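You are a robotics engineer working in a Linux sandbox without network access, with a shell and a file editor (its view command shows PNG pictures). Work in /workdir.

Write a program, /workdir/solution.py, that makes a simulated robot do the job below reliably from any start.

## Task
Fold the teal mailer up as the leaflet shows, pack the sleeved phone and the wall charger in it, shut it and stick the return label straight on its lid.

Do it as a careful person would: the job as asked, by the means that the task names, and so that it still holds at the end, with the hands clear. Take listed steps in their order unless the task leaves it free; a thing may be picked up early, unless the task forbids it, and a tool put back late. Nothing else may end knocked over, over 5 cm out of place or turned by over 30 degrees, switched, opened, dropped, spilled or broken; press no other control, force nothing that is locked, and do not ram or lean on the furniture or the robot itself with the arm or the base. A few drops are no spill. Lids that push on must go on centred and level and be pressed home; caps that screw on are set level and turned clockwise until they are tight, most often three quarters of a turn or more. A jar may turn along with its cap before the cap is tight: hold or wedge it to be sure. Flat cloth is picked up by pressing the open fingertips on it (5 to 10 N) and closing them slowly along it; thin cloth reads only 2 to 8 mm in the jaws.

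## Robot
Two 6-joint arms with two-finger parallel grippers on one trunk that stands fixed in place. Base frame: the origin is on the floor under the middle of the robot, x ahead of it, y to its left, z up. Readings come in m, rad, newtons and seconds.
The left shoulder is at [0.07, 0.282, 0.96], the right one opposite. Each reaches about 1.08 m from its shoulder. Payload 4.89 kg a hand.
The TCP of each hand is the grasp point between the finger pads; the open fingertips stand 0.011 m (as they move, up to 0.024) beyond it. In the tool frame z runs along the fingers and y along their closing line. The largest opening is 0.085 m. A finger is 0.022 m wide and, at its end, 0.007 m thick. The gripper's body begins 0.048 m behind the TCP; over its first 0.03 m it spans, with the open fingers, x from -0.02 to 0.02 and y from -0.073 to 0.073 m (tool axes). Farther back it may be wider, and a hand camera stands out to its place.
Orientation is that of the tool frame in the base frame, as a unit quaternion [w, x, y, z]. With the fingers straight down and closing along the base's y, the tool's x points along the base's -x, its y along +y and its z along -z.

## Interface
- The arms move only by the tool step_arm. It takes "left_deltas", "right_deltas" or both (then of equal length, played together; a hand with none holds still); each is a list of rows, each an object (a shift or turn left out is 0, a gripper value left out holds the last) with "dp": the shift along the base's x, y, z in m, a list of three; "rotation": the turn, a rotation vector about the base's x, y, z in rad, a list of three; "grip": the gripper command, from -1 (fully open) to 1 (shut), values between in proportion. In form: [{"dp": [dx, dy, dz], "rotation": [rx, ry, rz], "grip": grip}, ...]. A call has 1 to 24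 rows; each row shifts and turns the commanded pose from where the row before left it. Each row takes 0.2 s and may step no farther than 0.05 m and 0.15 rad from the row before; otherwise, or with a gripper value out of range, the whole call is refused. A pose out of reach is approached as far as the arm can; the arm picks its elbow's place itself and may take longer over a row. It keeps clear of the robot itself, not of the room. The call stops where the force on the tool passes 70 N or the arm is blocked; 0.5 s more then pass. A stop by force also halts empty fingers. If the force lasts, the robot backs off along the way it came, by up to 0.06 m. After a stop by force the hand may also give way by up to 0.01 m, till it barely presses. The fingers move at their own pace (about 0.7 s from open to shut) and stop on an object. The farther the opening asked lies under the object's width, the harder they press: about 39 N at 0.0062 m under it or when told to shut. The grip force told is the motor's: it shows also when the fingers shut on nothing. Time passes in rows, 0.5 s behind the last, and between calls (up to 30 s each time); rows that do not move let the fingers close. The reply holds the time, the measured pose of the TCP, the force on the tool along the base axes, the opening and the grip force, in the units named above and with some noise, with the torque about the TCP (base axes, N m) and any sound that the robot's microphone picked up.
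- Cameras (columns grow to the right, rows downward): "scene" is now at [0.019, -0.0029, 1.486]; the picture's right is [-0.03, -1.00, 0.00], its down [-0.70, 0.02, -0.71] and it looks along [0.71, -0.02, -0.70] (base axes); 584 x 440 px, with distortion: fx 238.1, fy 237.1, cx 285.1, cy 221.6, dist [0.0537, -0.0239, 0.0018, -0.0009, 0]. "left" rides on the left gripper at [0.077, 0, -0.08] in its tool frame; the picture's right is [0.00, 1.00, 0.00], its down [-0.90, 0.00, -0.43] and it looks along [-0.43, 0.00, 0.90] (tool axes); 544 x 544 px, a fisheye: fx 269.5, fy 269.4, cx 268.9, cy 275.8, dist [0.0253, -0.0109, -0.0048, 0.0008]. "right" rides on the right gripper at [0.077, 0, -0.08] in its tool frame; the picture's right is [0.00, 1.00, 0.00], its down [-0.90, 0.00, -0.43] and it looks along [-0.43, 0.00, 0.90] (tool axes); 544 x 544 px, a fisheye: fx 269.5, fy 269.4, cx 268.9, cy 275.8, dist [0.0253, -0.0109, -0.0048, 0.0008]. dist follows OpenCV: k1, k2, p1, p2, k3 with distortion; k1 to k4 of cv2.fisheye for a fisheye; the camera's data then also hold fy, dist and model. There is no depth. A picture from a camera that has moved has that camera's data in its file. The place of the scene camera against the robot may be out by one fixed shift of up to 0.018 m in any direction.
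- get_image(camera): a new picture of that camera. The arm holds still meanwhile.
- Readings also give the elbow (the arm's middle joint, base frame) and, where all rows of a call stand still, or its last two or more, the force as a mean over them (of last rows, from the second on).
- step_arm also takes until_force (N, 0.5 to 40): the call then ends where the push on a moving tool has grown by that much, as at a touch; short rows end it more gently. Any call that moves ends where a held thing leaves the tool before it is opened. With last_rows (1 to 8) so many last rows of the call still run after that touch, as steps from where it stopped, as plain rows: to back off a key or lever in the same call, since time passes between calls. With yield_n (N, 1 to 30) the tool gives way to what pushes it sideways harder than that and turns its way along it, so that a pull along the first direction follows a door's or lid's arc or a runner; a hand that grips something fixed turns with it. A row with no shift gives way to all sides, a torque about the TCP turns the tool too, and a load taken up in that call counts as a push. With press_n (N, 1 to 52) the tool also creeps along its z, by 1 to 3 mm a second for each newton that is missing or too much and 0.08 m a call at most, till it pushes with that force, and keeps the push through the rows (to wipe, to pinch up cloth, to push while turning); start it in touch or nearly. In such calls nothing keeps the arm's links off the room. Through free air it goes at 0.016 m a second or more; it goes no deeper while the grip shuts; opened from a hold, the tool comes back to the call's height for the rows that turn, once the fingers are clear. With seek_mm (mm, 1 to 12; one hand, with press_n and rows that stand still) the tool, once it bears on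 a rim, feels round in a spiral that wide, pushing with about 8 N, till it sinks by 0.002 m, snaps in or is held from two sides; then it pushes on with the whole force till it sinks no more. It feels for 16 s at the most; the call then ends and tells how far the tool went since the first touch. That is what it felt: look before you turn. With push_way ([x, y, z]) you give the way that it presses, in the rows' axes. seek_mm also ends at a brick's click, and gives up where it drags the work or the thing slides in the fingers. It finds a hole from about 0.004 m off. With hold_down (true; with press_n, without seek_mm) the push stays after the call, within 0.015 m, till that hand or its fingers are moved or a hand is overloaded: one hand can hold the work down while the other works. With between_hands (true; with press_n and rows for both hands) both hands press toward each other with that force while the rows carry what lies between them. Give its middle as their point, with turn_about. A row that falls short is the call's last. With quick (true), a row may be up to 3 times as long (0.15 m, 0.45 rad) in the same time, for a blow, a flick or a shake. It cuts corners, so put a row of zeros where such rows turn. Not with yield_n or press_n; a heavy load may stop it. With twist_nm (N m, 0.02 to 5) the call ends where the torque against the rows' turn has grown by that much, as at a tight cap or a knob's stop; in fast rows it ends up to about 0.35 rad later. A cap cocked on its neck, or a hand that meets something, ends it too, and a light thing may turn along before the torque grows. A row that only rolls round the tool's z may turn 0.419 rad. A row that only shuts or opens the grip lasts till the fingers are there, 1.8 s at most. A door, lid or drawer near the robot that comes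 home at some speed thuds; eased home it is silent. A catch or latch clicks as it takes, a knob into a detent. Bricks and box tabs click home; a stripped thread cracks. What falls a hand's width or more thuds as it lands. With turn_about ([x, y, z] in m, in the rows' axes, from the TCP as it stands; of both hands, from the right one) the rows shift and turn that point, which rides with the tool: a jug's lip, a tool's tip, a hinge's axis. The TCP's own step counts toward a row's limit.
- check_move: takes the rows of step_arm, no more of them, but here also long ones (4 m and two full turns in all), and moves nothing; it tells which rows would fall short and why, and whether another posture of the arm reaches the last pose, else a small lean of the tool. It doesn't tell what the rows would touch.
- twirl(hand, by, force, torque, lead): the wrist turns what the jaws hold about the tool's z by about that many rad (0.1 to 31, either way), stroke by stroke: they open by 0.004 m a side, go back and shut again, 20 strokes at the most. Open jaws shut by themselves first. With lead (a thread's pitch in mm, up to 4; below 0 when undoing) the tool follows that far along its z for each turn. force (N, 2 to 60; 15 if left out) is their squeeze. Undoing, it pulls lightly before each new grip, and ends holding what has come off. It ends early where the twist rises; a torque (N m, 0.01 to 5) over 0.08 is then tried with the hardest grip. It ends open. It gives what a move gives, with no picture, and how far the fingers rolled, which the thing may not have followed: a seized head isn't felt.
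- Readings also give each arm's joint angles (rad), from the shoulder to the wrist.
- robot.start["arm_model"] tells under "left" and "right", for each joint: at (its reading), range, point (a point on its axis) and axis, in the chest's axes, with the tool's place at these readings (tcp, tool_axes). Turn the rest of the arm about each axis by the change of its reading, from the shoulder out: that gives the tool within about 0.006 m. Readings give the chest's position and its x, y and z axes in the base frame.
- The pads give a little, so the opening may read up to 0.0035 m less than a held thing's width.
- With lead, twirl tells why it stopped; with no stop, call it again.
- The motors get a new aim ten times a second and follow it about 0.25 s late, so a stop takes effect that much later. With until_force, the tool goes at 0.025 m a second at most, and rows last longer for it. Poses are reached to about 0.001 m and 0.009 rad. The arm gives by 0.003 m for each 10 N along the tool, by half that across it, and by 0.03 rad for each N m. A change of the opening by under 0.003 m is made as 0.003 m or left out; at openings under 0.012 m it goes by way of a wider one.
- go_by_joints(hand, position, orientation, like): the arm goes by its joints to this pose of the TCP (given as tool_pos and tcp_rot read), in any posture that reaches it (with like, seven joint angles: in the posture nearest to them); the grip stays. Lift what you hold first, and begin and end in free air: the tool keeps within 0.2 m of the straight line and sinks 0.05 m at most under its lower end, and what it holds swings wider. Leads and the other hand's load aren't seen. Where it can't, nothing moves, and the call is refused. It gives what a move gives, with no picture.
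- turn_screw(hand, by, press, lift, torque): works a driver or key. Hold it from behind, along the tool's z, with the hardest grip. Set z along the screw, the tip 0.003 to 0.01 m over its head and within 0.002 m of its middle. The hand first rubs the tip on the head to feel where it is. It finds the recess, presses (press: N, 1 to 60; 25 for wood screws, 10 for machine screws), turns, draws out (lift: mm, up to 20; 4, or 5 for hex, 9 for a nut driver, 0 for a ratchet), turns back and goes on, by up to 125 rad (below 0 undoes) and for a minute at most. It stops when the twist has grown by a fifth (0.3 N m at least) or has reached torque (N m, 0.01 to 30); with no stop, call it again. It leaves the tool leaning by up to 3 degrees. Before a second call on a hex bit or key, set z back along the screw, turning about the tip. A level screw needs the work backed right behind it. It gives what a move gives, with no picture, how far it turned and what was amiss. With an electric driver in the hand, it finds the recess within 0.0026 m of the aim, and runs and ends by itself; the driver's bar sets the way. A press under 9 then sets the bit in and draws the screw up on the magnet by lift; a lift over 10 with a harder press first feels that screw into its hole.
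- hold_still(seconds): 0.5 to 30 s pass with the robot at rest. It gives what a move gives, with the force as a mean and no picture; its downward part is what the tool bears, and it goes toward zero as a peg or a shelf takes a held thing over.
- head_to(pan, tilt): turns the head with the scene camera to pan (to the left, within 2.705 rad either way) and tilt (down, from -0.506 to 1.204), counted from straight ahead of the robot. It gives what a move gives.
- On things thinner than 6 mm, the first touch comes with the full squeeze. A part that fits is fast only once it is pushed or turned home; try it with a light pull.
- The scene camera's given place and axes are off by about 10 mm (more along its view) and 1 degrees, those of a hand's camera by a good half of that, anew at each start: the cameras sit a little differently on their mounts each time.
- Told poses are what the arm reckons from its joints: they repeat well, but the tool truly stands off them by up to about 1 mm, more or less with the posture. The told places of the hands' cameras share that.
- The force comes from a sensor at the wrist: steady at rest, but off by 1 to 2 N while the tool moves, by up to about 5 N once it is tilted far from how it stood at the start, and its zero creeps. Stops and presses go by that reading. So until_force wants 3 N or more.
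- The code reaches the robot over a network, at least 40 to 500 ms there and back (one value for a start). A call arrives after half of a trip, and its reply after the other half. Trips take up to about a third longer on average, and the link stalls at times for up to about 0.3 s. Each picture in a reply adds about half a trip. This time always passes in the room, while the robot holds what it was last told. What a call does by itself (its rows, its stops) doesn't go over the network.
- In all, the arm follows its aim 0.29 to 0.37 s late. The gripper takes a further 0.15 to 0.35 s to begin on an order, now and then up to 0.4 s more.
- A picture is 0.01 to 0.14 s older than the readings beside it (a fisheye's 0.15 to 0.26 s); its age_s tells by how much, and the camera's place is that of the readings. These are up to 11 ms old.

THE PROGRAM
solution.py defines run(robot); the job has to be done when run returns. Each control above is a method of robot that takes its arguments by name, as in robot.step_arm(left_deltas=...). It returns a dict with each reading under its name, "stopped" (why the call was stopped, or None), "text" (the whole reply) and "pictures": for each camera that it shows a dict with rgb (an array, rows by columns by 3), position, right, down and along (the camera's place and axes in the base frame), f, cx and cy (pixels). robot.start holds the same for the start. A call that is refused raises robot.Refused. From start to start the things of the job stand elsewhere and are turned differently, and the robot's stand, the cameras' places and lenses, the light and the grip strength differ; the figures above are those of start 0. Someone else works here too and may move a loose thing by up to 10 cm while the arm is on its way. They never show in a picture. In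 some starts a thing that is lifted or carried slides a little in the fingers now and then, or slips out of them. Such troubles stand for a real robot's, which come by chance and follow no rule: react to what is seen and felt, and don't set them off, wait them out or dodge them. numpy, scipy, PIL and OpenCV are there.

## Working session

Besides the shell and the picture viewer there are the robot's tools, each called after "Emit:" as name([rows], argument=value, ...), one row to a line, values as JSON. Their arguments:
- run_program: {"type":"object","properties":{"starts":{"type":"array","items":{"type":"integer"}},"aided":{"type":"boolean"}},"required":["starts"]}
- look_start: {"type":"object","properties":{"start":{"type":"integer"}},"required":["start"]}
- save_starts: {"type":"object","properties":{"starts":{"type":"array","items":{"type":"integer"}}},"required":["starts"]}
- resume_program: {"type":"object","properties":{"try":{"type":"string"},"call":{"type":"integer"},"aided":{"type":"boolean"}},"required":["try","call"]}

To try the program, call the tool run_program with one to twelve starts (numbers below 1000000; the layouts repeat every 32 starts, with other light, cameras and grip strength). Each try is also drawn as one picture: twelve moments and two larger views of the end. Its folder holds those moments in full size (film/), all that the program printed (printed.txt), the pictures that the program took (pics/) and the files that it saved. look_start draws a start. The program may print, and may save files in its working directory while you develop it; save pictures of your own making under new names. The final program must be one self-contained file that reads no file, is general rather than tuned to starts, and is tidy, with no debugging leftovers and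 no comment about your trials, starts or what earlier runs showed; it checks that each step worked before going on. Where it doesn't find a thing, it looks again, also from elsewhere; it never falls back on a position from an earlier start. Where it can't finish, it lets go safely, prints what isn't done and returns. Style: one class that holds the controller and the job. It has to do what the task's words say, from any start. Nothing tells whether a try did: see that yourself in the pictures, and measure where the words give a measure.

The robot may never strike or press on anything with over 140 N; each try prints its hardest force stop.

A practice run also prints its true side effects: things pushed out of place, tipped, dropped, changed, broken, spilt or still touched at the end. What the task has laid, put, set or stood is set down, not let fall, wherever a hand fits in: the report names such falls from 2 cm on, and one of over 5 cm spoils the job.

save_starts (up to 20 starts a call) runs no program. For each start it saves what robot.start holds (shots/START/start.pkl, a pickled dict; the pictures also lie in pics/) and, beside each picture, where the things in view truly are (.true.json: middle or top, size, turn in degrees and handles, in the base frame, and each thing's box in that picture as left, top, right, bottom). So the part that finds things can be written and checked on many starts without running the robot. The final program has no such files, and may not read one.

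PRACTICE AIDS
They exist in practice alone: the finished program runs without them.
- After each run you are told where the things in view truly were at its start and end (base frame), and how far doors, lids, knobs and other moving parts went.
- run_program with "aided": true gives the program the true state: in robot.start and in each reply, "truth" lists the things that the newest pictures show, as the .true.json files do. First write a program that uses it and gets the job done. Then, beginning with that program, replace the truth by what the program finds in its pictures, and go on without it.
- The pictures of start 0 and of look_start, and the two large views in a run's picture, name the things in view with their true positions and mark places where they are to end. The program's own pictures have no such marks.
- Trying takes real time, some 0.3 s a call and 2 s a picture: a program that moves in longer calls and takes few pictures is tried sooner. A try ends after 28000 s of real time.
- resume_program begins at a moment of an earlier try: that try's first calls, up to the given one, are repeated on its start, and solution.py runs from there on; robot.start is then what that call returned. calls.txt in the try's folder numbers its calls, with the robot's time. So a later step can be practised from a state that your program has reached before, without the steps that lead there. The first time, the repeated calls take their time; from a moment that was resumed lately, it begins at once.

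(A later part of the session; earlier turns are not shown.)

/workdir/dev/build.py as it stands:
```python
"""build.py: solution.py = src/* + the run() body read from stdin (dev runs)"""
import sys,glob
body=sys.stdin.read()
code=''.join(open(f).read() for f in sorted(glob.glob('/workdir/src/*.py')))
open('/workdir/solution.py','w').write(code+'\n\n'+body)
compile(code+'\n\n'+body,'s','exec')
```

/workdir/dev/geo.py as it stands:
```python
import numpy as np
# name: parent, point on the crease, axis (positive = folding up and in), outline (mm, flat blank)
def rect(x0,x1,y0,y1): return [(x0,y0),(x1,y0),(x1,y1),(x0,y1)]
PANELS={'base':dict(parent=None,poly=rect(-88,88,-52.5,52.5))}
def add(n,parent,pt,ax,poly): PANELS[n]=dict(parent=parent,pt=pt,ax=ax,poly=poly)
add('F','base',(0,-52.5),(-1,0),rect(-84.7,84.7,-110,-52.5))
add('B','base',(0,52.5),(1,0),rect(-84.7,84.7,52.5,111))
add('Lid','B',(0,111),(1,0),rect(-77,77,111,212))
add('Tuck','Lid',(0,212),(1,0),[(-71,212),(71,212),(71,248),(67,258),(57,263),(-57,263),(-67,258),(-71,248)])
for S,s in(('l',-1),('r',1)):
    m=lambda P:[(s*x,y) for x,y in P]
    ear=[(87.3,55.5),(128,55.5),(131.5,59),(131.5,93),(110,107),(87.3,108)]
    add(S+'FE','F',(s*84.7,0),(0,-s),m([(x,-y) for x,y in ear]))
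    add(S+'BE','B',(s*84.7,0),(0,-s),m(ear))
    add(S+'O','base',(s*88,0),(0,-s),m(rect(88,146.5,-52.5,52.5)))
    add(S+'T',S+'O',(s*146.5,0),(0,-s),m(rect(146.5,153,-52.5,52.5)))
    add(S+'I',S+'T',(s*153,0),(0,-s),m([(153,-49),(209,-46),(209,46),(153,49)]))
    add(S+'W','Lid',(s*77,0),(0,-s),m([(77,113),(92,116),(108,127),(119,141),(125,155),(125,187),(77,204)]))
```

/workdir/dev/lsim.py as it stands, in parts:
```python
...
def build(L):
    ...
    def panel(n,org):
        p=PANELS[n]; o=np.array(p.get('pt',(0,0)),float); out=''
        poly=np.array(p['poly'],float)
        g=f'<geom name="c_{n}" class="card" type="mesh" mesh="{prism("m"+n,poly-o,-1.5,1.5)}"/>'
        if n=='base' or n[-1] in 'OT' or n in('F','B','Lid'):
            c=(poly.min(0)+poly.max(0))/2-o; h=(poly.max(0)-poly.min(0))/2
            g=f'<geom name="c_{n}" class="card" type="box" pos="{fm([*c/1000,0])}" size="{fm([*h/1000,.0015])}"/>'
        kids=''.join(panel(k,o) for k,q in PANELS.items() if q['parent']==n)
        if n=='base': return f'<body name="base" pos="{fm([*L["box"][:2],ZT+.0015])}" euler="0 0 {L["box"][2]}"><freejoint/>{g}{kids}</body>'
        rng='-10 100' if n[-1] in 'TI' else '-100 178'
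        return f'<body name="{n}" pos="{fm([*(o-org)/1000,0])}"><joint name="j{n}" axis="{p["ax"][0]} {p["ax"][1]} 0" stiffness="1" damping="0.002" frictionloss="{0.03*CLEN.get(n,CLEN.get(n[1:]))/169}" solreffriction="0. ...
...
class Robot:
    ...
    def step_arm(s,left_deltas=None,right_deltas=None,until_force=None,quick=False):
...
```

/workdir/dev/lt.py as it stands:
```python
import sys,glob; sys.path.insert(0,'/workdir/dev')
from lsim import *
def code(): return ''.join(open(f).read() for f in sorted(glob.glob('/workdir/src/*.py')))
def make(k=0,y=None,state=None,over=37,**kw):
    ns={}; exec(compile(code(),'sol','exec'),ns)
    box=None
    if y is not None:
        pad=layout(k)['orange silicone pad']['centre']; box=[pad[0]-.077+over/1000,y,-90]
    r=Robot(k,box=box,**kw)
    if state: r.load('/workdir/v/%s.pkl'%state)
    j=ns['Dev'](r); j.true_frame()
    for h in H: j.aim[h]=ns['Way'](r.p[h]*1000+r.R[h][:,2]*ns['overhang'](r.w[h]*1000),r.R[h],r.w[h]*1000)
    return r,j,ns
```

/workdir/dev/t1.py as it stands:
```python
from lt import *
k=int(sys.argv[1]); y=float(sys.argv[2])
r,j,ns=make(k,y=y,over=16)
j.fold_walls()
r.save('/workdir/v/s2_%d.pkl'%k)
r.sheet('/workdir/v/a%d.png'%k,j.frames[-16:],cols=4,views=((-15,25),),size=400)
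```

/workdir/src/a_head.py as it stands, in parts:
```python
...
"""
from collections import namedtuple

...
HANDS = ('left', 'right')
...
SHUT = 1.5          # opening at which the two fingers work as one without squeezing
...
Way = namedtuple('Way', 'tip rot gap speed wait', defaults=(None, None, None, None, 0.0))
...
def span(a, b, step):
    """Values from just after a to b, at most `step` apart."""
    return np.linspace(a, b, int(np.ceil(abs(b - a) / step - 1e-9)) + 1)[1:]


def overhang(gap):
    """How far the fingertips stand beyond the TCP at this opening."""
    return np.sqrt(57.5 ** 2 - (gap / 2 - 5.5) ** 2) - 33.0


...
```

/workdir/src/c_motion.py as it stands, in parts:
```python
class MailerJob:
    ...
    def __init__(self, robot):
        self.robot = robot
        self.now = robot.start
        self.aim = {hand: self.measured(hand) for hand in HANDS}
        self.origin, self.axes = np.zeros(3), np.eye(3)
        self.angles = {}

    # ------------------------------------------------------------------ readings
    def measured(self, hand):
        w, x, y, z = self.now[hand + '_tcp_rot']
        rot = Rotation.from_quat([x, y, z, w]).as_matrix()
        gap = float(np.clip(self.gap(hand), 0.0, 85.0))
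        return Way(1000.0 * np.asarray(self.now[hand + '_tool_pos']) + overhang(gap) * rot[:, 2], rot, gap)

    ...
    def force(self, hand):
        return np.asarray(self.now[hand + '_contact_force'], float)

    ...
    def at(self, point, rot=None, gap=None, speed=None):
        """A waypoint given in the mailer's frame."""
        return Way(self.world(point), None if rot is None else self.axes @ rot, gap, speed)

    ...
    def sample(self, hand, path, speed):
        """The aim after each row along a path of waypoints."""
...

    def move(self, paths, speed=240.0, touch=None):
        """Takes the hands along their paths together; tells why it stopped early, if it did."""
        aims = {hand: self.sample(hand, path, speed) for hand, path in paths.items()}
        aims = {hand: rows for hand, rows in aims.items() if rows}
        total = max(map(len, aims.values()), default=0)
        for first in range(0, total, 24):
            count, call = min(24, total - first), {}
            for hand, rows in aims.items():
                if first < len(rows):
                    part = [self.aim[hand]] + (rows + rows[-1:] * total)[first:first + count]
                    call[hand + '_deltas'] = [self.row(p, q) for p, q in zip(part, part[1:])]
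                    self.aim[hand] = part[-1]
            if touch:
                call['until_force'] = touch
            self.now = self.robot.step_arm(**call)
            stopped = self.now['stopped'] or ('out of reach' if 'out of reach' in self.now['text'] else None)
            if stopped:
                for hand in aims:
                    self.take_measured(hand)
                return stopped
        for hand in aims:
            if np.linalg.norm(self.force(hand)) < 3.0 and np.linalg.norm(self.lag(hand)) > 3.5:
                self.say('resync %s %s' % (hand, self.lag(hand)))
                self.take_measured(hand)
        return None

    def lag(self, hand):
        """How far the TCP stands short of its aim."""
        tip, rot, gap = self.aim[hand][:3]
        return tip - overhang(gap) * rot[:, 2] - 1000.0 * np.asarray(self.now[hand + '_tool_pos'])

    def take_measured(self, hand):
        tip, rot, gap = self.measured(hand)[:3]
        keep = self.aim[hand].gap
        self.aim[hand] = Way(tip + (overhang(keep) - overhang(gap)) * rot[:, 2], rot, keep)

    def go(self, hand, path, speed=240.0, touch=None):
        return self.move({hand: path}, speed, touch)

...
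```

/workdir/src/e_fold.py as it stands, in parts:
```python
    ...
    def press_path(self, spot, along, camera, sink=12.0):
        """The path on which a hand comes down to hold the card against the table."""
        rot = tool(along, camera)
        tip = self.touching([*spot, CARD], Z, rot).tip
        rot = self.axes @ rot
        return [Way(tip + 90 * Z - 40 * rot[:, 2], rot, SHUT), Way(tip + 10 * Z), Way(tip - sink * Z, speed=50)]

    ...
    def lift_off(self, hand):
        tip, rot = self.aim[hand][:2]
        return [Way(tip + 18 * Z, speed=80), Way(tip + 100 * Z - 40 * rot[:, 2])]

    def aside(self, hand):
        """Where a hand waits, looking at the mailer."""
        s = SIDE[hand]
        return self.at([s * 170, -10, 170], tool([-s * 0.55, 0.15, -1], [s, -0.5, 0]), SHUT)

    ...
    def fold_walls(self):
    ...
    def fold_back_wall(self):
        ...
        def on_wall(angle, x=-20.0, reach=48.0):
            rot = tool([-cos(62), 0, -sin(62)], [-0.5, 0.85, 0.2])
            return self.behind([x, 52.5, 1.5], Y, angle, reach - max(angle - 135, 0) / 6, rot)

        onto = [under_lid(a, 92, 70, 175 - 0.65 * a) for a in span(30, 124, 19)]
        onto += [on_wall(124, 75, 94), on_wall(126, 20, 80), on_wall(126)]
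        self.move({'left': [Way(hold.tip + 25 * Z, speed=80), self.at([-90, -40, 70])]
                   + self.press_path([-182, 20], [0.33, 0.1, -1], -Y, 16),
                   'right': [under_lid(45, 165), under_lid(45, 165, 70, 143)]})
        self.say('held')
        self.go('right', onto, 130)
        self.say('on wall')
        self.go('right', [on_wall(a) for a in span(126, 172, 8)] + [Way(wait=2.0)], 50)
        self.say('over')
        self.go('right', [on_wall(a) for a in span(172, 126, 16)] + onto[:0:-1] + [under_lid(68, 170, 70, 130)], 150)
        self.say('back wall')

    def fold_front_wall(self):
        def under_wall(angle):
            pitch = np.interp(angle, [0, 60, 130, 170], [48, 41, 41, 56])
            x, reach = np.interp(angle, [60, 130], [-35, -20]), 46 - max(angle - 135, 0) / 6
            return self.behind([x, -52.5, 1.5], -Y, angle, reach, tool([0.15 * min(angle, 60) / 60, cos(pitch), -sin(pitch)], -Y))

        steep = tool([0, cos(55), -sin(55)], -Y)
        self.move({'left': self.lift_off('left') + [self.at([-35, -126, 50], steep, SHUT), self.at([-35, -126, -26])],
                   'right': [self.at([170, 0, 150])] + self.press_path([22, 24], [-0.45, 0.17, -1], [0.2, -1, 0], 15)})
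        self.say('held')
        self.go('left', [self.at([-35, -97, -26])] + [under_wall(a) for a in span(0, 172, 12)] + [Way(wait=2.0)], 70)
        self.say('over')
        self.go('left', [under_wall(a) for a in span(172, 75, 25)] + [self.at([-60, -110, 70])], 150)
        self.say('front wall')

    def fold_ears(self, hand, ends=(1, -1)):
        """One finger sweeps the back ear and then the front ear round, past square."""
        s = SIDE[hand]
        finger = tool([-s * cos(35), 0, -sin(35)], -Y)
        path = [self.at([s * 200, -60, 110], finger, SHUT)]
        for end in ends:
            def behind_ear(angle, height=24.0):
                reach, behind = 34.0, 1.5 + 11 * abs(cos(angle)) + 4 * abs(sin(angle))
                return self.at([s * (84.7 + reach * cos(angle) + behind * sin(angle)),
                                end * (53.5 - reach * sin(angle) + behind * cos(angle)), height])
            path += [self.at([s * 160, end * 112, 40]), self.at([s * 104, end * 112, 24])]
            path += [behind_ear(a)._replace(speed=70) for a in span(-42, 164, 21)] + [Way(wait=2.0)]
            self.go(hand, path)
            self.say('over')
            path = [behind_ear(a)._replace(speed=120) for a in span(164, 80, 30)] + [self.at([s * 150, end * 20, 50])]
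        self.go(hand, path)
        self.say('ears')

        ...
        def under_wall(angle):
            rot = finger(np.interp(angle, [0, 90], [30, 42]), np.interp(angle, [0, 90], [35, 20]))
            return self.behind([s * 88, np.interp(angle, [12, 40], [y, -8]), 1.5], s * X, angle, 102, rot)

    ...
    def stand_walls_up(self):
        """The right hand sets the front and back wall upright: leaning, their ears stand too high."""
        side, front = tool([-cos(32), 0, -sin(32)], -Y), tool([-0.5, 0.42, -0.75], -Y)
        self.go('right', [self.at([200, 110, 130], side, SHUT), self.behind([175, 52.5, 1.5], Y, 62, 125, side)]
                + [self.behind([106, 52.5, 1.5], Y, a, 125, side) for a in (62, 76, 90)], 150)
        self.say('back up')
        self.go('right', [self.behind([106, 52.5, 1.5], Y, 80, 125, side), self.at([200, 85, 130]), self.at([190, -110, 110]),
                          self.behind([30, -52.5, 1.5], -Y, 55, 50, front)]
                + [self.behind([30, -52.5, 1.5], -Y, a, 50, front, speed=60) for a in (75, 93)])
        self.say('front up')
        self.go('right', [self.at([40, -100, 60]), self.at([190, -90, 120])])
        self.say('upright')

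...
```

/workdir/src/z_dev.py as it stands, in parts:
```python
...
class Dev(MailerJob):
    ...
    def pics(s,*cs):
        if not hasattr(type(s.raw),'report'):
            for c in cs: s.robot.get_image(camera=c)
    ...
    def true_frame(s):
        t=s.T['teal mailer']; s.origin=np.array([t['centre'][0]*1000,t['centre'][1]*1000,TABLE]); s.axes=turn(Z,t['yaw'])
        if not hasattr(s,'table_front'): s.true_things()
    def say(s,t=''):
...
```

```bash
cd /workdir && python3 - <<'EOF'
p='src/c_motion.py'; t=open(p).read()
a=t.index("    def move(self"); b=t.index("    def lag(self")
t=t[:a]+'''    def move(self, paths, speed=240.0, touch=None):
        """Takes the hands along their paths together; tells why it stopped early, if it did."""
        aims = {hand: self.sample(hand, paths.get(hand, ()), speed) for hand in HANDS}
        while any(aims.values()):
            count = min(24, max(map(len, aims.values())))
            call = dict(until_force=touch) if touch else {}
            for hand, rows in aims.items():
                if rows:
                    part = [self.aim[hand]] + (rows + rows[-1:] * count)[:count]
                    call[hand + '_deltas'] = [self.row(p, q) for p, q in zip(part, part[1:])]
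                    self.aim[hand] = part[-1]
            self.now = self.robot.step_arm(**call)
            stopped, wanted = self.now['stopped'], dict(self.aim)
            if not stopped and 'out of reach' not in self.now['text']:
                aims = {hand: rows[count:] for hand, rows in aims.items()}
                continue
            for hand in HANDS:
                if stopped or aims[hand]:
                    self.take_measured(hand)
            if self.carrying or 'left the tool' not in str(stopped):
                return stopped or 'out of reach'
            # Card that gives way under the fingers is told as a lost load: go on from that row.
            row = re.search(r'row (\\d+)', self.now['text'])
            for hand, rows in aims.items():
                rows = rows[int(row[1]) - 1 if row else count:] or [wanted[hand]]
                aims[hand] = self.sample(hand, rows[:1], 100.0) + rows[1:]
        for hand in paths:
            if np.linalg.norm(self.force(hand)) < 3.0 and np.linalg.norm(self.lag(hand)) > 3.5:
                self.say('resync %s %s' % (hand, self.lag(hand)))
                self.take_measured(hand)
        return None

'''+t[b:]
t=t.replace("        self.angles = {}\n","        self.carrying = None\n")
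t=t.replace("""        tip, rot, gap = self.measured(hand)[:3]
        keep = self.aim[hand].gap
        self.aim[hand] = Way(tip + (overhang(keep) - overhang(gap)) * rot[:, 2], rot, keep)
""","""        \"\"\"After a stop the robot aims at where it stands; the opening asked is sent anew.\"\"\"
        tip, rot, gap = self.measured(hand)[:3]
        keep = self.aim[hand].gap
        keep = keep if abs(keep - gap) < 8.0 else gap
        self.aim[hand] = Way(tip + (overhang(keep) - overhang(gap)) * rot[:, 2], rot, keep)
""")
open(p,'w').write(t)
p='src/a_head.py'; t=open(p).read()
t=t.replace("from collections import namedtuple","import re\nfrom collections import namedtuple")
open(p,'w').write(t)
p='src/e_fold.py'; t=open(p).read()
t=t.replace("""[on_wall(a) for a in span(126, 172, 8)] + [Way(wait=2.0)], 50)""","""[on_wall(a) for a in span(126, 166, 10)] + [self.at([-20, 16, 5]), Way(wait=2.0)], 50)""")
t=t.replace("for a in span(172, 126, 16)] + onto","for a in span(166, 126, 20)] + onto")
t=t.replace("""        self.move({'left': self.lift_off('left') + [self.at([-35, -126, 50], steep, SHUT), self.at([-35, -126, -26])],
                   'right': [self.at([170, 0, 150])] + self.press_path([22, 24], [-0.45, 0.17, -1], [0.2, -1, 0], 15)})
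""","""        press = self.press_path([22, 24], [-0.45, 0.17, -1], [0.2, -1, 0], 15)
        self.go('right', [self.at([190, 60, 130]), self.at([150, -30, 90])._replace(rot=press[0].rot), self.at([22, -20, 40])]
                + press[1:])
        self.go('left', self.lift_off('left') + [self.at([-35, -126, 50], steep, SHUT), self.at([-35, -126, -26])])
""")
t=t.replace("[under_wall(a) for a in span(0, 172, 12)] + [Way(wait=2.0)], 70)","[under_wall(a) for a in span(0, 166, 12)]\n                + [self.at([-20, -13, 6]), Way(wait=2.0)], 70)")
t=t.replace("for a in span(172, 75, 25)]","for a in span(166, 80, 25)]")
t=t.replace("for a in (62, 76, 90)], 150)","for a in (62, 76, 92)], 150)")
open(p,'w').write(t)
EOF
cd dev && time python3 t1.py 0 -0.15 | head -48 | tail -38
```

```text
 25.1 #8 on wall: B=118 Lid=2 rW=4 box(-0 -6 y-2 t0) l(-178 21 4)F(-1 0 24)w1 r(-19 36 49)F(2 2 2)w1
        l.pad-lI:29 r.fol-rW:2 r.link-rW:4 r.pad-rW:2 r.pad-Lid:6 r.pad-B:4
 29.1 #9 over: B=176 lBE=-39 rBE=-39 box(-0 -6 y-2 t0) l(-177 21 4)F(-0 0 25)w1 r(-21 13 10)F(1 -2 9)w1
        r.pad-B:9 l.pad-lI:28
 33.9 #10 back wall: B=102 Lid=1 lBE=-11 rBE=-11 box(-0 -9 y-3 t0) l(-177 21 4)F(-0 -0 27)w1 r(170 114 117)F(0 0 0)w2
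        r.pad-B:9 l.pad-lI:28 r.pad-Lid:3 r.pad-rW:1
 44.1 #13 held: B=92 rW=3 box(-1 -1 y-0 t0) l(-35 -126 -26)F(0 0 0)w1 r(19 25 6)F(3 -1 24)w1
        l.pad-lI:28 r.body-Lid:0 r.pad-base:26
 51.1 #15 over: F=173 B=91 Lid=0 lFE=-35 rFE=-35 box(-1 -0 y-1 t0) l(-20 -11 12)F(-1 -1 10)w1 r(17 26 6)F(1 0 23)w1
        r.pad-base:24 r.body-Lid:0 l.fol-F:4 l.pad-F:11
 52.9 #16 front wall: F=104 lFE=-9 rFE=-9 box(-1 -0 y-1 t0) l(-60 -110 70)F(0 0 0)w2 r(17 26 6)F(0 0 23)w1
        r.pad-base:23 l.pad-F:10
 62.1 #18 over: F=103 B=86 lBE=158 box(0 0 y-0 t0) l(-56 30 24)F(-1 -1 0)w1 r(17 26 6)F(0 0 23)w1
        r.pad-base:23 l.fol-lBE:1 r.body-Lid:0 l.pad-lBE:4 l.body-lW:6
 70.1 #20 over: B=85 lFE=13 lBE=94 lO=-1 lT=2 rFE=-8 rO=1 box(19 12 y-3 t0) l(-70 -43 19)F(-16 -10 2)w1 r(27 32 7)F(10 4 28)w1
        r.pad-base:31 l.body-lW:0 l.pad-lBE:1 l.fol-lFE:0 l.pad-lFE:15 l.pad-F:13
 71.7 #21 ears: F=99 lFE=2 lO=0 lT=1 rBE=-10 box(14 17 y-9 t0) l(-150 -20 50)F(0 0 0)w2 r(21 34 7)F(4 6 24)w1
        r.pad-base:27 l.pad-F:8 l.pad-lFE:7
 86.5 #25 over: B=87 lFE=1 lI=0 rBE=156 rO=0 rW=2 box(-0 1 y1 t0) l(-17 8 5)F(-1 -0 23)w1 r(57 30 24)F(2 -1 0)w1
        r.pad-base:24 l.pad-base:25 r.fol-rBE:1 r.pad-rBE:6 r.body-rW:5
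 94.5 #27 over: F=102 B=86 lBE=93 lO=1 rFE=10 rBE=93 rT=2 box(-19 12 y7 t0) l(-31 14 5)F(-13 5 26)w2 r(59 -39 22)F(5 -7 0)w2
        l.pad-base:24 r.body-rW:1 r.pad-rBE:1 r.fol-rFE:0 r.pad-rFE:18 l.outer-F:7 r.pad-F:16 r.fol-F:3
 96.1 #28 ears: F=99 rFE=2 box(-11 15 y13 t0) l(-21 14 5)F(-4 5 23)w2 r(150 -20 50)F(0 0 0)w2
        l.pad-base:21 l.outer-F:4 r.pad-F:6 r.fol-F:3 r.link-rFE:0 r.pad-rFE:5
 98.1 #29 ready: F=98 rT=1 box(0 -0 y0 t0) l(-10 -1 5)F(-2 4 23)w2 r(235 -70 -24)F(0 0 0)w1
        l.pad-base:22 l.outer-F:0
102.7 #30 up: F=97 lO=0 box(0 -1 y0 t0) l(-8 -4 5)F(-1 2 23)w1 r(99 -8 103)F(0 0 0)w1
        l.pad-base:23 l.outer-F:0
107.5 #31 over: F=96 lT=0 rFE=1 rBE=92 box(1 -1 y0 t0) l(-7 -5 5)F(-0 1 23)w1 r(44 -8 51)F(0 0 0)w1
        l.pad-base:23 l.outer-F:0
109.7 #32 raised:  box(1 -1 y0 t0) l(-7 -5 5)F(-0 1 23)w1 r(190 -20 130)F(0 0 0)w2
        l.pad-base:23 l.outer-F:0
113.1 #33 back up: B=91 box(0 -0 y0 t0) l(-8 -4 5)F(-0 0 23)w1 r(106 61 127)F(0 0 -0)w2
        l.pad-base:23 l.outer-F:0 r.fol-rW:0
117.1 #34 front up:  box(0 -0 y0 t0) l(-8 -5 5)F(-0 0 23)w1 r(30 -61 52)F(0 0 0)w1
        l.pad-base:23 l.outer-F:0 r.fol-rW:0
118.7 #35 upright:  box(0 -0 y0 t0) l(-8 -5 5)F(-0 0 23)w1 r(190 -90 120)F(0 0 0)w2
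        l.pad-base:23
real	0m25.751s
user	0m25.387s
sys	0m0.235s
```

```bash
cd /workdir && sed -i "s/rng='-10 100' if n\[-1\] in 'TI' else '-100 178'/rng='-10 125' if n[-1] in 'TI' else '-100 162' if n in('F','B') else '-100 178'/" dev/lsim.py && sed -i 's/def behind_ear(angle, height=24.0)/def behind_ear(angle, height=18.0)/; s/self.at(\[s \* 104, end \* 112, 24\])/self.at([s * 104, end * 112, 18])/' src/e_fold.py && cd dev && time python3 t1.py 0 -0.15 | head -70 | tail -58
```

```text
 29.1 #9 over: B=171 lBE=-35 rBE=-35 box(-0 -6 y-2 t0) l(-177 21 4)F(-0 0 25)w1 r(-22 13 13)F(2 -2 15)w1
        r.pad-B:15 l.pad-lI:29
 33.9 #10 back wall: B=98 Lid=1 lBE=-8 rBE=-8 box(-0 -10 y-3 t0) l(-177 21 4)F(-0 0 27)w1 r(170 114 117)F(0 0 0)w2
        r.pad-B:14 l.pad-lI:28 r.pad-Lid:3 r.pad-rW:0
 44.1 #13 held: B=91 box(-1 -1 y-0 t0) l(-35 -126 -26)F(0 0 0)w1 r(19 25 6)F(3 -1 24)w1
        l.pad-lI:28 r.body-Lid:0 r.pad-base:26
 51.1 #15 over: F=169 Lid=0 lFE=-32 rFE=-32 rW=3 box(-1 -0 y-1 t0) l(-20 -11 15)F(-1 -3 14)w1 r(17 26 6)F(1 0 23)w1
        r.pad-base:24 r.body-Lid:0 l.fol-F:4 l.pad-F:15
 52.9 #16 front wall: F=101 lFE=-7 rFE=-7 box(-1 -0 y-1 t0) l(-60 -110 70)F(0 0 0)w2 r(17 26 6)F(0 0 23)w1
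        r.pad-base:23 l.pad-F:14
 62.1 #18 over: F=100 B=87 lFE=-6 lBE=160 rFE=-6 box(0 -0 y0 t0) l(-56 30 18)F(-1 -1 -0)w1 r(17 26 6)F(0 0 23)w1
        r.pad-base:23 l.fol-lBE:1 l.pad-lBE:4 r.body-Lid:0 l.body-lW:1
 70.1 #20 over: F=85 B=85 lFE=165 lBE=95 lT=1 rBE=-7 box(2 3 y-2 t0) l(-57 -30 18)F(-2 1 -0)w1 r(18 27 6)F(1 1 23)w1
        r.pad-base:24 l.body-lW:0 l.pad-lBE:1 l.fol-lFE:0 l.pad-lFE:13 l.link-F:3 l.link-lFE:2
 71.7 #21 ears: F=83 lFE=98 lT=0 box(2 3 y-2 t0) l(-150 -20 50)F(0 0 0)w2 r(17 26 6)F(1 0 23)w1
        r.pad-base:23 l.link-lFE:2 l.pad-lFE:1
 86.3 #25 over: F=84 B=88 lBE=94 lI=0 rBE=157 rW=2 box(0 1 y1 t0) l(-17 8 5)F(-1 -0 23)w1 r(56 30 18)F(1 -1 -0)w1
        r.pad-base:23 l.pad-base:25 r.fol-rBE:1 r.pad-rBE:5 r.body-rW:5
 94.3 #27 over: F=87 B=86 rFE=163 rBE=93 box(-0 1 y1 t0) l(-17 8 5)F(-0 -0 23)w1 r(56 -30 18)F(0 1 -0)w1
        l.pad-base:23 r.body-rW:0 r.pad-rBE:2 r.fol-rFE:1 r.pad-rFE:6
 95.9 #28 ears: F=85 rFE=97 box(-0 1 y1 t0) l(-17 8 5)F(-0 -0 23)w1 r(150 -20 50)F(0 0 0)w2
        l.pad-base:23 r.pad-rFE:1
 98.1 #29 ready:  box(0 0 y0 t0) l(-16 7 5)F(-0 -0 23)w1 r(235 -44 -24)F(0 0 0)w1
        l.pad-base:23
102.7 #30 up: lFE=97 rO=83 rT=6 rI=6 box(-0 0 y0 t0) l(-16 7 5)F(-0 -0 23)w1 r(100 -8 102)F(1 -0 -1)w1
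        l.pad-base:23 r.fol-rI:2 r.pad-rI:1
107.5 #31 over: rO=90 rT=83 rI=29 box(-0 0 y0 t0) l(-16 7 5)F(-0 -0 23)w1 r(43 -8 53)F(-0 -0 3)w1
        l.pad-base:23 r.pad-rI:4
109.7 #32 raised: rO=43 rT=40 rI=4 box(-0 0 y0 t0) l(-16 7 5)F(-0 -0 23)w1 r(190 -20 130)F(0 0 0)w2
        l.pad-base:23 r.pad-rI:3
113.1 #33 back up: B=91 rFE=96 box(0 -0 y-0 t0) l(-16 7 5)F(-0 -0 23)w1 r(106 61 127)F(0 0 -0)w2
        l.pad-base:23 r.fol-rW:1
117.3 #34 front up: F=91 lBE=93 rBE=92 box(0 0 y0 t0) l(-16 7 5)F(-0 -0 23)w1 r(30 -62 51)F(0 -1 -1)w2
        l.pad-base:23 r.fol-rW:0 r.pad-F:1
118.9 #35 upright:  box(0 0 y0 t0) l(-16 7 5)F(-0 -0 23)w1 r(190 -90 120)F(0 0 0)w2
        l.pad-base:23 r.pad-F:1
121.5 #36 raised: rO=83 rT=49 rI=10 box(-0 0 y-0 t0) l(-16 7 5)F(-0 -0 23)w1 r(79 -3 66)F(8 -1 3)w57
        l.pad-base:23 r.pad-rI:2 r.pad-rO:7
123.9 #37 half: rO=88 rT=79 rI=46 box(-1 0 y-0 t0) l(-16 7 5)F(-0 -0 23)w1 r(72 -2 43)F(1 -0 4)w40
        l.pad-base:23 r.pad-rO:8 r.pad-rI:4
125.5 #38 down: rFE=90 rBE=90 rO=89 rT=75 rI=93 box(-1 0 y-0 t0) l(-16 7 5)F(-0 -0 23)w1 r(82 -2 28)F(0 0 5)w16
        l.pad-base:23 r.pad-rO:6 r.pad-rI:4
   >> sound: a click
127.3 #39 shut: rFE=89 rBE=89 rT=85 rI=95 box(-1 0 y-0 t0) l(-16 7 5)F(-0 -0 23)w1 r(85 -2 27)F(-0 0 5)w9
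        l.pad-base:23 r.pad-rO:12 r.pad-rI:22
129.5 #41 locked: rT=84 rI=89 box(-1 0 y-0 t0) l(-16 7 5)F(-0 -0 23)w1 r(87 -32 131)F(0 0 0)w30
        l.pad-base:23 r.pad-rO:8 r.pad-rI:22
133.5 #42 lid back: F=90 Lid=-59 box(-1 0 y0 t0) l(-16 7 5)F(-0 0 23)w1 r(44 127 112)F(-0 -2 1)w1
        l.pad-base:23 r.pad-Lid:2
134.5 #43 lid free: Lid=-24 box(-1 0 y0 t0) l(-16 7 5)F(-0 0 23)w1 r(45 50 153)F(0 0 0)w2
        l.pad-base:23 r.pad-Lid:2
143.5 #46 ready: lFE=96 box(-1 0 y0 t0) l(-235 -57 -24)F(0 0 0)w1 r(18 7 5)F(1 -1 24)w1
        l.pad-base:23 r.pad-base:25
148.1 #47 up: lO=84 lT=6 lI=6 rW=1 box(-1 1 y-0 t0) l(-100 -8 102)F(-1 -0 -1)w1 r(17 8 5)F(1 -0 23)w1
        r.pad-base:24 l.fol-lI:2 l.pad-lI:1
152.9 #48 over: B=90 lO=89 lT=66 lI=48 lW=-3 box(-0 1 y-0 t0) l(-43 -8 53)F(1 0 3)w1 r(17 8 5)F(0 -0 23)w1
        r.pad-base:23 l.pad-lI:5
155.1 #49 raised: lO=42 lT=28 lI=16 lW=-2 box(-0 1 y-0 t0) l(-190 -20 130)F(0 0 0)w2 r(17 8 5)F(0 -0 23)w1
real	0m23.498s
user	0m23.568s
sys	0m0.079s
```

```bash
cd /workdir && python3 dev/build.py <<'EOF'
def run(robot):
    j=Dev(robot); j.pics('scene'); j.true_frame(); j.table_front=630
    say=j.say
    def s2(t):
        say(t)
        if t in('shut','locked','lid free'): j.pics('left','right')
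        if t=='locked' and abs(j.shown['rI']-90)>12: raise Failed
    j.say=s2
    try: j.fold_walls()
    except Failed: return
    j.move({'right':j.lift_off('right')+[j.aside('right')],'left':[j.aside('left')]}); j.pics('left','right','scene'); say('end')
EOF
```

```text
(no output)
```

Emit:
resume_program(try="027_start0", call=11, aided=true)

```text
start 0: the program ran to its end; ended at 162 s after 52 calls; force stops 0; side effects: rp box is still touched; picture: runs/032_start0/film.png
truly, at the start (base frame, m): teal mailer middle [0.759, -0.109, 0.741], turned -109.0 degrees; sleeved phone middle [0.713, 0.157, 0.748], turned 75.0 degrees; teal mailer inside top [0.763, -0.111, 0.743], turned -109.0 degrees; wall charger middle [0.907, 0.265, 0.751], turned -97.0 degrees; return label middle [0.878, 0.15, 0.793], turned -120.0 degrees; teal mailer right front ear middle [0.648, -0.186, 0.741], turned to -0.0 degrees (shut 90.0, open 0.0); teal mailer right inner wall middle [0.701, -0.281, 0.741], turned to 0.0 degrees (shut 90.0, open 0.0); teal mailer right wall top middle [0.711, -0.251, 0.741], turned to 0.0 degrees (shut 90.0, open 0.0); teal mailer right outer wall middle [0.721, -0.221, 0.741], turned to -0.0 degrees (shut 90.0, open 0.0); orange silicone pad middle [0.707, 0.423, 0.753], turned -90.0 degrees; teal mailer right back ear middle [0.8, -0.237, 0.741], turned to 0.0 degrees (shut 90.0, open 0.0); teal mailer front wall middle [0.682, -0.083, 0.741], turned to 0.0 degrees (shut 90.0, open 0.0); pressure plate middle [0.795, 0.423, 0.755], turned -90.0 degrees; grey press parts mat middle [0.811, 0.423, 0.745], turned -90.0 degrees; brass thumb nut middle [0.717, 0.524, 0.748], turned -90.0 degrees; teal mailer back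 wall middle [0.836, -0.135, 0.741], turned to -0.0 degrees (shut 90.0, open 0.0)
truly, at the end (base frame, m): teal mailer middle [0.645, -0.151, 0.741], turned -91.0 degrees; sleeved phone middle [0.713, 0.157, 0.748], turned 75.0 degrees; teal mailer inside top [0.649, -0.151, 0.743], turned -91.0 degrees; return label middle [0.878, 0.15, 0.793], turned -120.0 degrees; teal mailer back wall middle [0.701, -0.152, 0.77], turned to 83.5 degrees (shut 90.0, open 0.0); teal mailer front wall middle [0.591, -0.149, 0.77], turned to 88.4 degrees (shut 90.0, open 0.0); teal mailer left front ear middle [0.617, -0.065, 0.77], turned to 89.1 degrees (shut 90.0, open 0.0); teal mailer left back ear middle [0.68, -0.066, 0.772], turned to 88.0 degrees (shut 90.0, open 0.0); teal mailer right inner wall middle [0.642, -0.251, 0.809], turned to 46.4 degrees (shut 90.0, open 0.0); teal mailer left outer wall middle [0.648, -0.033, 0.742], turned to 0.0 degrees (shut 90.0, open 0.0); teal mailer lid middle [0.709, -0.152, 0.85], turned to 1.1 degrees (shut 90.0, open 0.0); teal mailer right lid wing middle [0.704, -0.25, 0.85], turned to 6.3 degrees (shut 90.0, open 0.0); teal mailer right wall top middle [0.642, -0.275, 0.79], turned to 48.7 degrees (shut 90.0, open 0.0); teal mailer right front ear middle [0.612, -0.235, 0.77], turned to 89.3 degrees (shut 90.0, open 0.0); teal mailer right back ear middle [0.675, -0.238, 0.772], turned to 86.7 degrees (shut 90.0, open 0.0); teal mailer left lid wing middle [0.711, -0.054, 0.85], turned to 0.0 degrees (shut 90.0, open 0.0)
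truly, parts that move: teal mailer right front ear turns from 90 (shut) to 0 (open) degrees: -0 at the start, -76 to 160.6 on the way, 89.3 at the end; teal mailer right inner wall turns from 90 (shut) to 0 (open) degrees: 0 at the start, 0 to 80.6 on the way, 46.4 at the end; teal mailer right wall top turns from 90 (shut) to 0 (open) degrees: 0 at the start, 0 to 89.7 on the way, 48.7 at the end; teal mailer right outer wall turns from 90 (shut) to 0 (open) degrees: -0 at the start, -0 to 92.5 on the way, 88 at the end; teal mailer right back ear turns from 90 (shut) to 0 (open) degrees: 0 at the start, -39.1 to 157.1 on the way, 86.7 at the end; teal mailer front wall turns from 90 (shut) to 0 (open) degrees: 0 at the start, -0.6 to 160.4 on the way, 88.4 at the end; teal mailer back wall turns from 90 (shut) to 0 (open) degrees: -0 at the start, -0.4 to 153 on the way, 83.5 at the end; teal mailer left outer wall turns from 90 (shut) to 0 (open) degrees: -0 at the start, -0 to -0 on the way, 0 at the end
0 r(165 160 97)F(-0 1 0)w0
 47.1 #9 on wall: B=122 box(0 -2 y0 t0) l(-182 21 3)F(-1 -5 29)w0 r(-20 34 49)F(1 1 3)w0
 51.2 #10 over: rBE=-39 lBE=-39 B=153 box(0 -2 y0 t0) l(-182 21 3)F(-0 -2 27)w0 r(-20 20 25)F(-1 -1 44)w0
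 56.2 #11 back wall: rBE=-19 lBE=-19 box(0 -3 y0 t0) l(-182 21 3)F(-2 -5 29)w0 r(170 114 118)F(-0 0 1)w0
 67.0 #15 held: B=83 box(0 0 y0 t0) l(-35 -126 -25)F(1 -1 0)w0 r(21 24 5)F(-1 -6 30)w0
 74.2 #17 over: lFE=-76 B=82 F=160 rFE=-76 box(-0 2 y-1 t0) l(-20 -11 20)F(-1 -1 24)w0 r(22 26 5)F(1 -2 28)w0
 76.3 #18 front wall: lFE=-39 F=88 rFE=-39 box(-0 2 y-1 t0) l(-60 -110 70)F(1 -1 0)w0 r(22 25 5)F(-0 -2 29)w0
 86.8 #21 over: lBE=156 B=73 box(0 0 y0 t0) l(-56 31 18)F(1 -2 2)w0 r(21 24 5)F(0 -2 29)w0
 95.2 #23 over: lBE=88 lFE=158 F=82 box(0 0 y1 t0) l(-56 -31 18)F(0 0 1)w0 r(21 24 5)F(0 -3 29)w0
 96.9 #24 ears: lFE=89 F=81 box(0 0 y1 t0) l(-150 -20 49)F(2 -0 1)w0 r(21 24 5)F(0 -2 29)w0
112.3 #29 over: rBE=157 B=76 box(0 0 y0 t0) l(-19 6 6)F(-3 -6 26)w0 r(55 32 18)F(0 -0 1)w0
120.7 #31 over: rBE=87 B=75 F=80 rFE=160 box(1 0 y0 t0) l(-19 6 6)F(-2 -6 26)w0 r(56 -31 19)F(-0 1 1)w0
122.4 #32 ears: rFE=90 box(1 0 y0 t0) l(-19 6 6)F(-1 -5 26)w0 r(150 -19 50)F(0 0 1)w0
124.9 #34 ready:  box(0 0 y0 t0) l(-20 6 6)F(-0 -6 26)w0 r(235 -44 -23)F(-1 0 1)w0
129.7 #35 up: rO=83 rT=7 rI=6 box(0 0 y1 t0) l(-20 6 6)F(-0 -6 26)w0 r(99 -8 104)F(0 1 -0)w0
134.6 #36 over: rBE=103 rO=92 rT=66 rI=48 B=76 rFE=104 box(-0 1 y1 t0) l(-20 6 6)F(0 -5 26)w0 r(44 -8 52)F(-0 0 4)w0
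137.0 #37 raised: rBE=87 rT=34 rI=24 rFE=90 box(-0 1 y1 t0) l(-20 6 6)F(-1 -5 26)w0 r(190 -19 130)F(-0 -0 1)w0
140.7 #39 back up: rW=6 B=89 box(0 0 y0 t0) l(-20 5 6)F(-0 -3 25)w0 r(106 62 127)F(0 2 1)w0
145.0 #40 front up: rO=50 B=84 F=93 box(0 0 y0 t0) l(-20 6 6)F(-0 -3 26)w0 r(30 -62 52)F(-1 -1 -0)w0
146.7 #41 upright: F=88 box(0 0 y0 t0) l(-20 6 6)F(-0 -3 25)w0 r(189 -90 120)F(-1 1 0)w0
149.5 #42 raised: rBE=90 rO=90 rT=35 B=83 box(0 0 y0 t0) l(-20 6 6)F(0 -3 25)w0 r(74 -4 66)F(2 2 1)w56
   >> stopped in row 9 (right hand): the held thing left the tool; the commanded pose is now the measured one
153.7 #44 half: rBE=89 rO=89 rT=82 rI=44 box(0 0 y0 t0) l(-20 6 6)F(1 -3 26)w0 r(71 -3 42)F(-1 1 2)w39
156.1 #45 down: rT=90 rI=74 B=84 box(0 0 y0 t0) l(-20 6 6)F(1 -2 26)w0 r(81 -3 32)F(-1 0 15)w19
158.1 #46 shut: rT=85 rI=80 rFE=89 box(0 0 y0 t0) l(-20 6 6)F(2 -2 25)w0 r(82 -3 32)F(-13 1 17)w17
162.2 #50 locked: rBE=87 rO=88 rT=49 rI=46 box(0 0 y0 t0) l(-20 6 6)F(1 -2 26)w0 r(87 -32 131)F(-0 0 0)w30
```

```bash
cd /workdir; ls; ls src dev; wc -l src/*.py; ls runs | tail -15
```

```text
dev
pics
runs
shots
solution.py
src
start0
v
dev:
base0.py
base1.py
build.py
cam.py
clear.py
geo.py
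kin.py
layouts.py
lf.py
lsim.py
lt.py
mont.py
q.py
t1.py
t2.py
t3.py

src:
a_head.py
b_card.py
c_motion.py
d_align.py
e_fold.py
z_dev.py
   87 src/a_head.py
   56 src/b_card.py
  132 src/c_motion.py
   87 src/d_align.py
  225 src/e_fold.py
   53 src/z_dev.py
  640 total
023_start1
023_start15
023_start4
024_start0
024_start15
025_start2
026_start15
027_start0
027_start15
027_start7
028_start0
029_start0
030_start0
031_start0
032_start0
```

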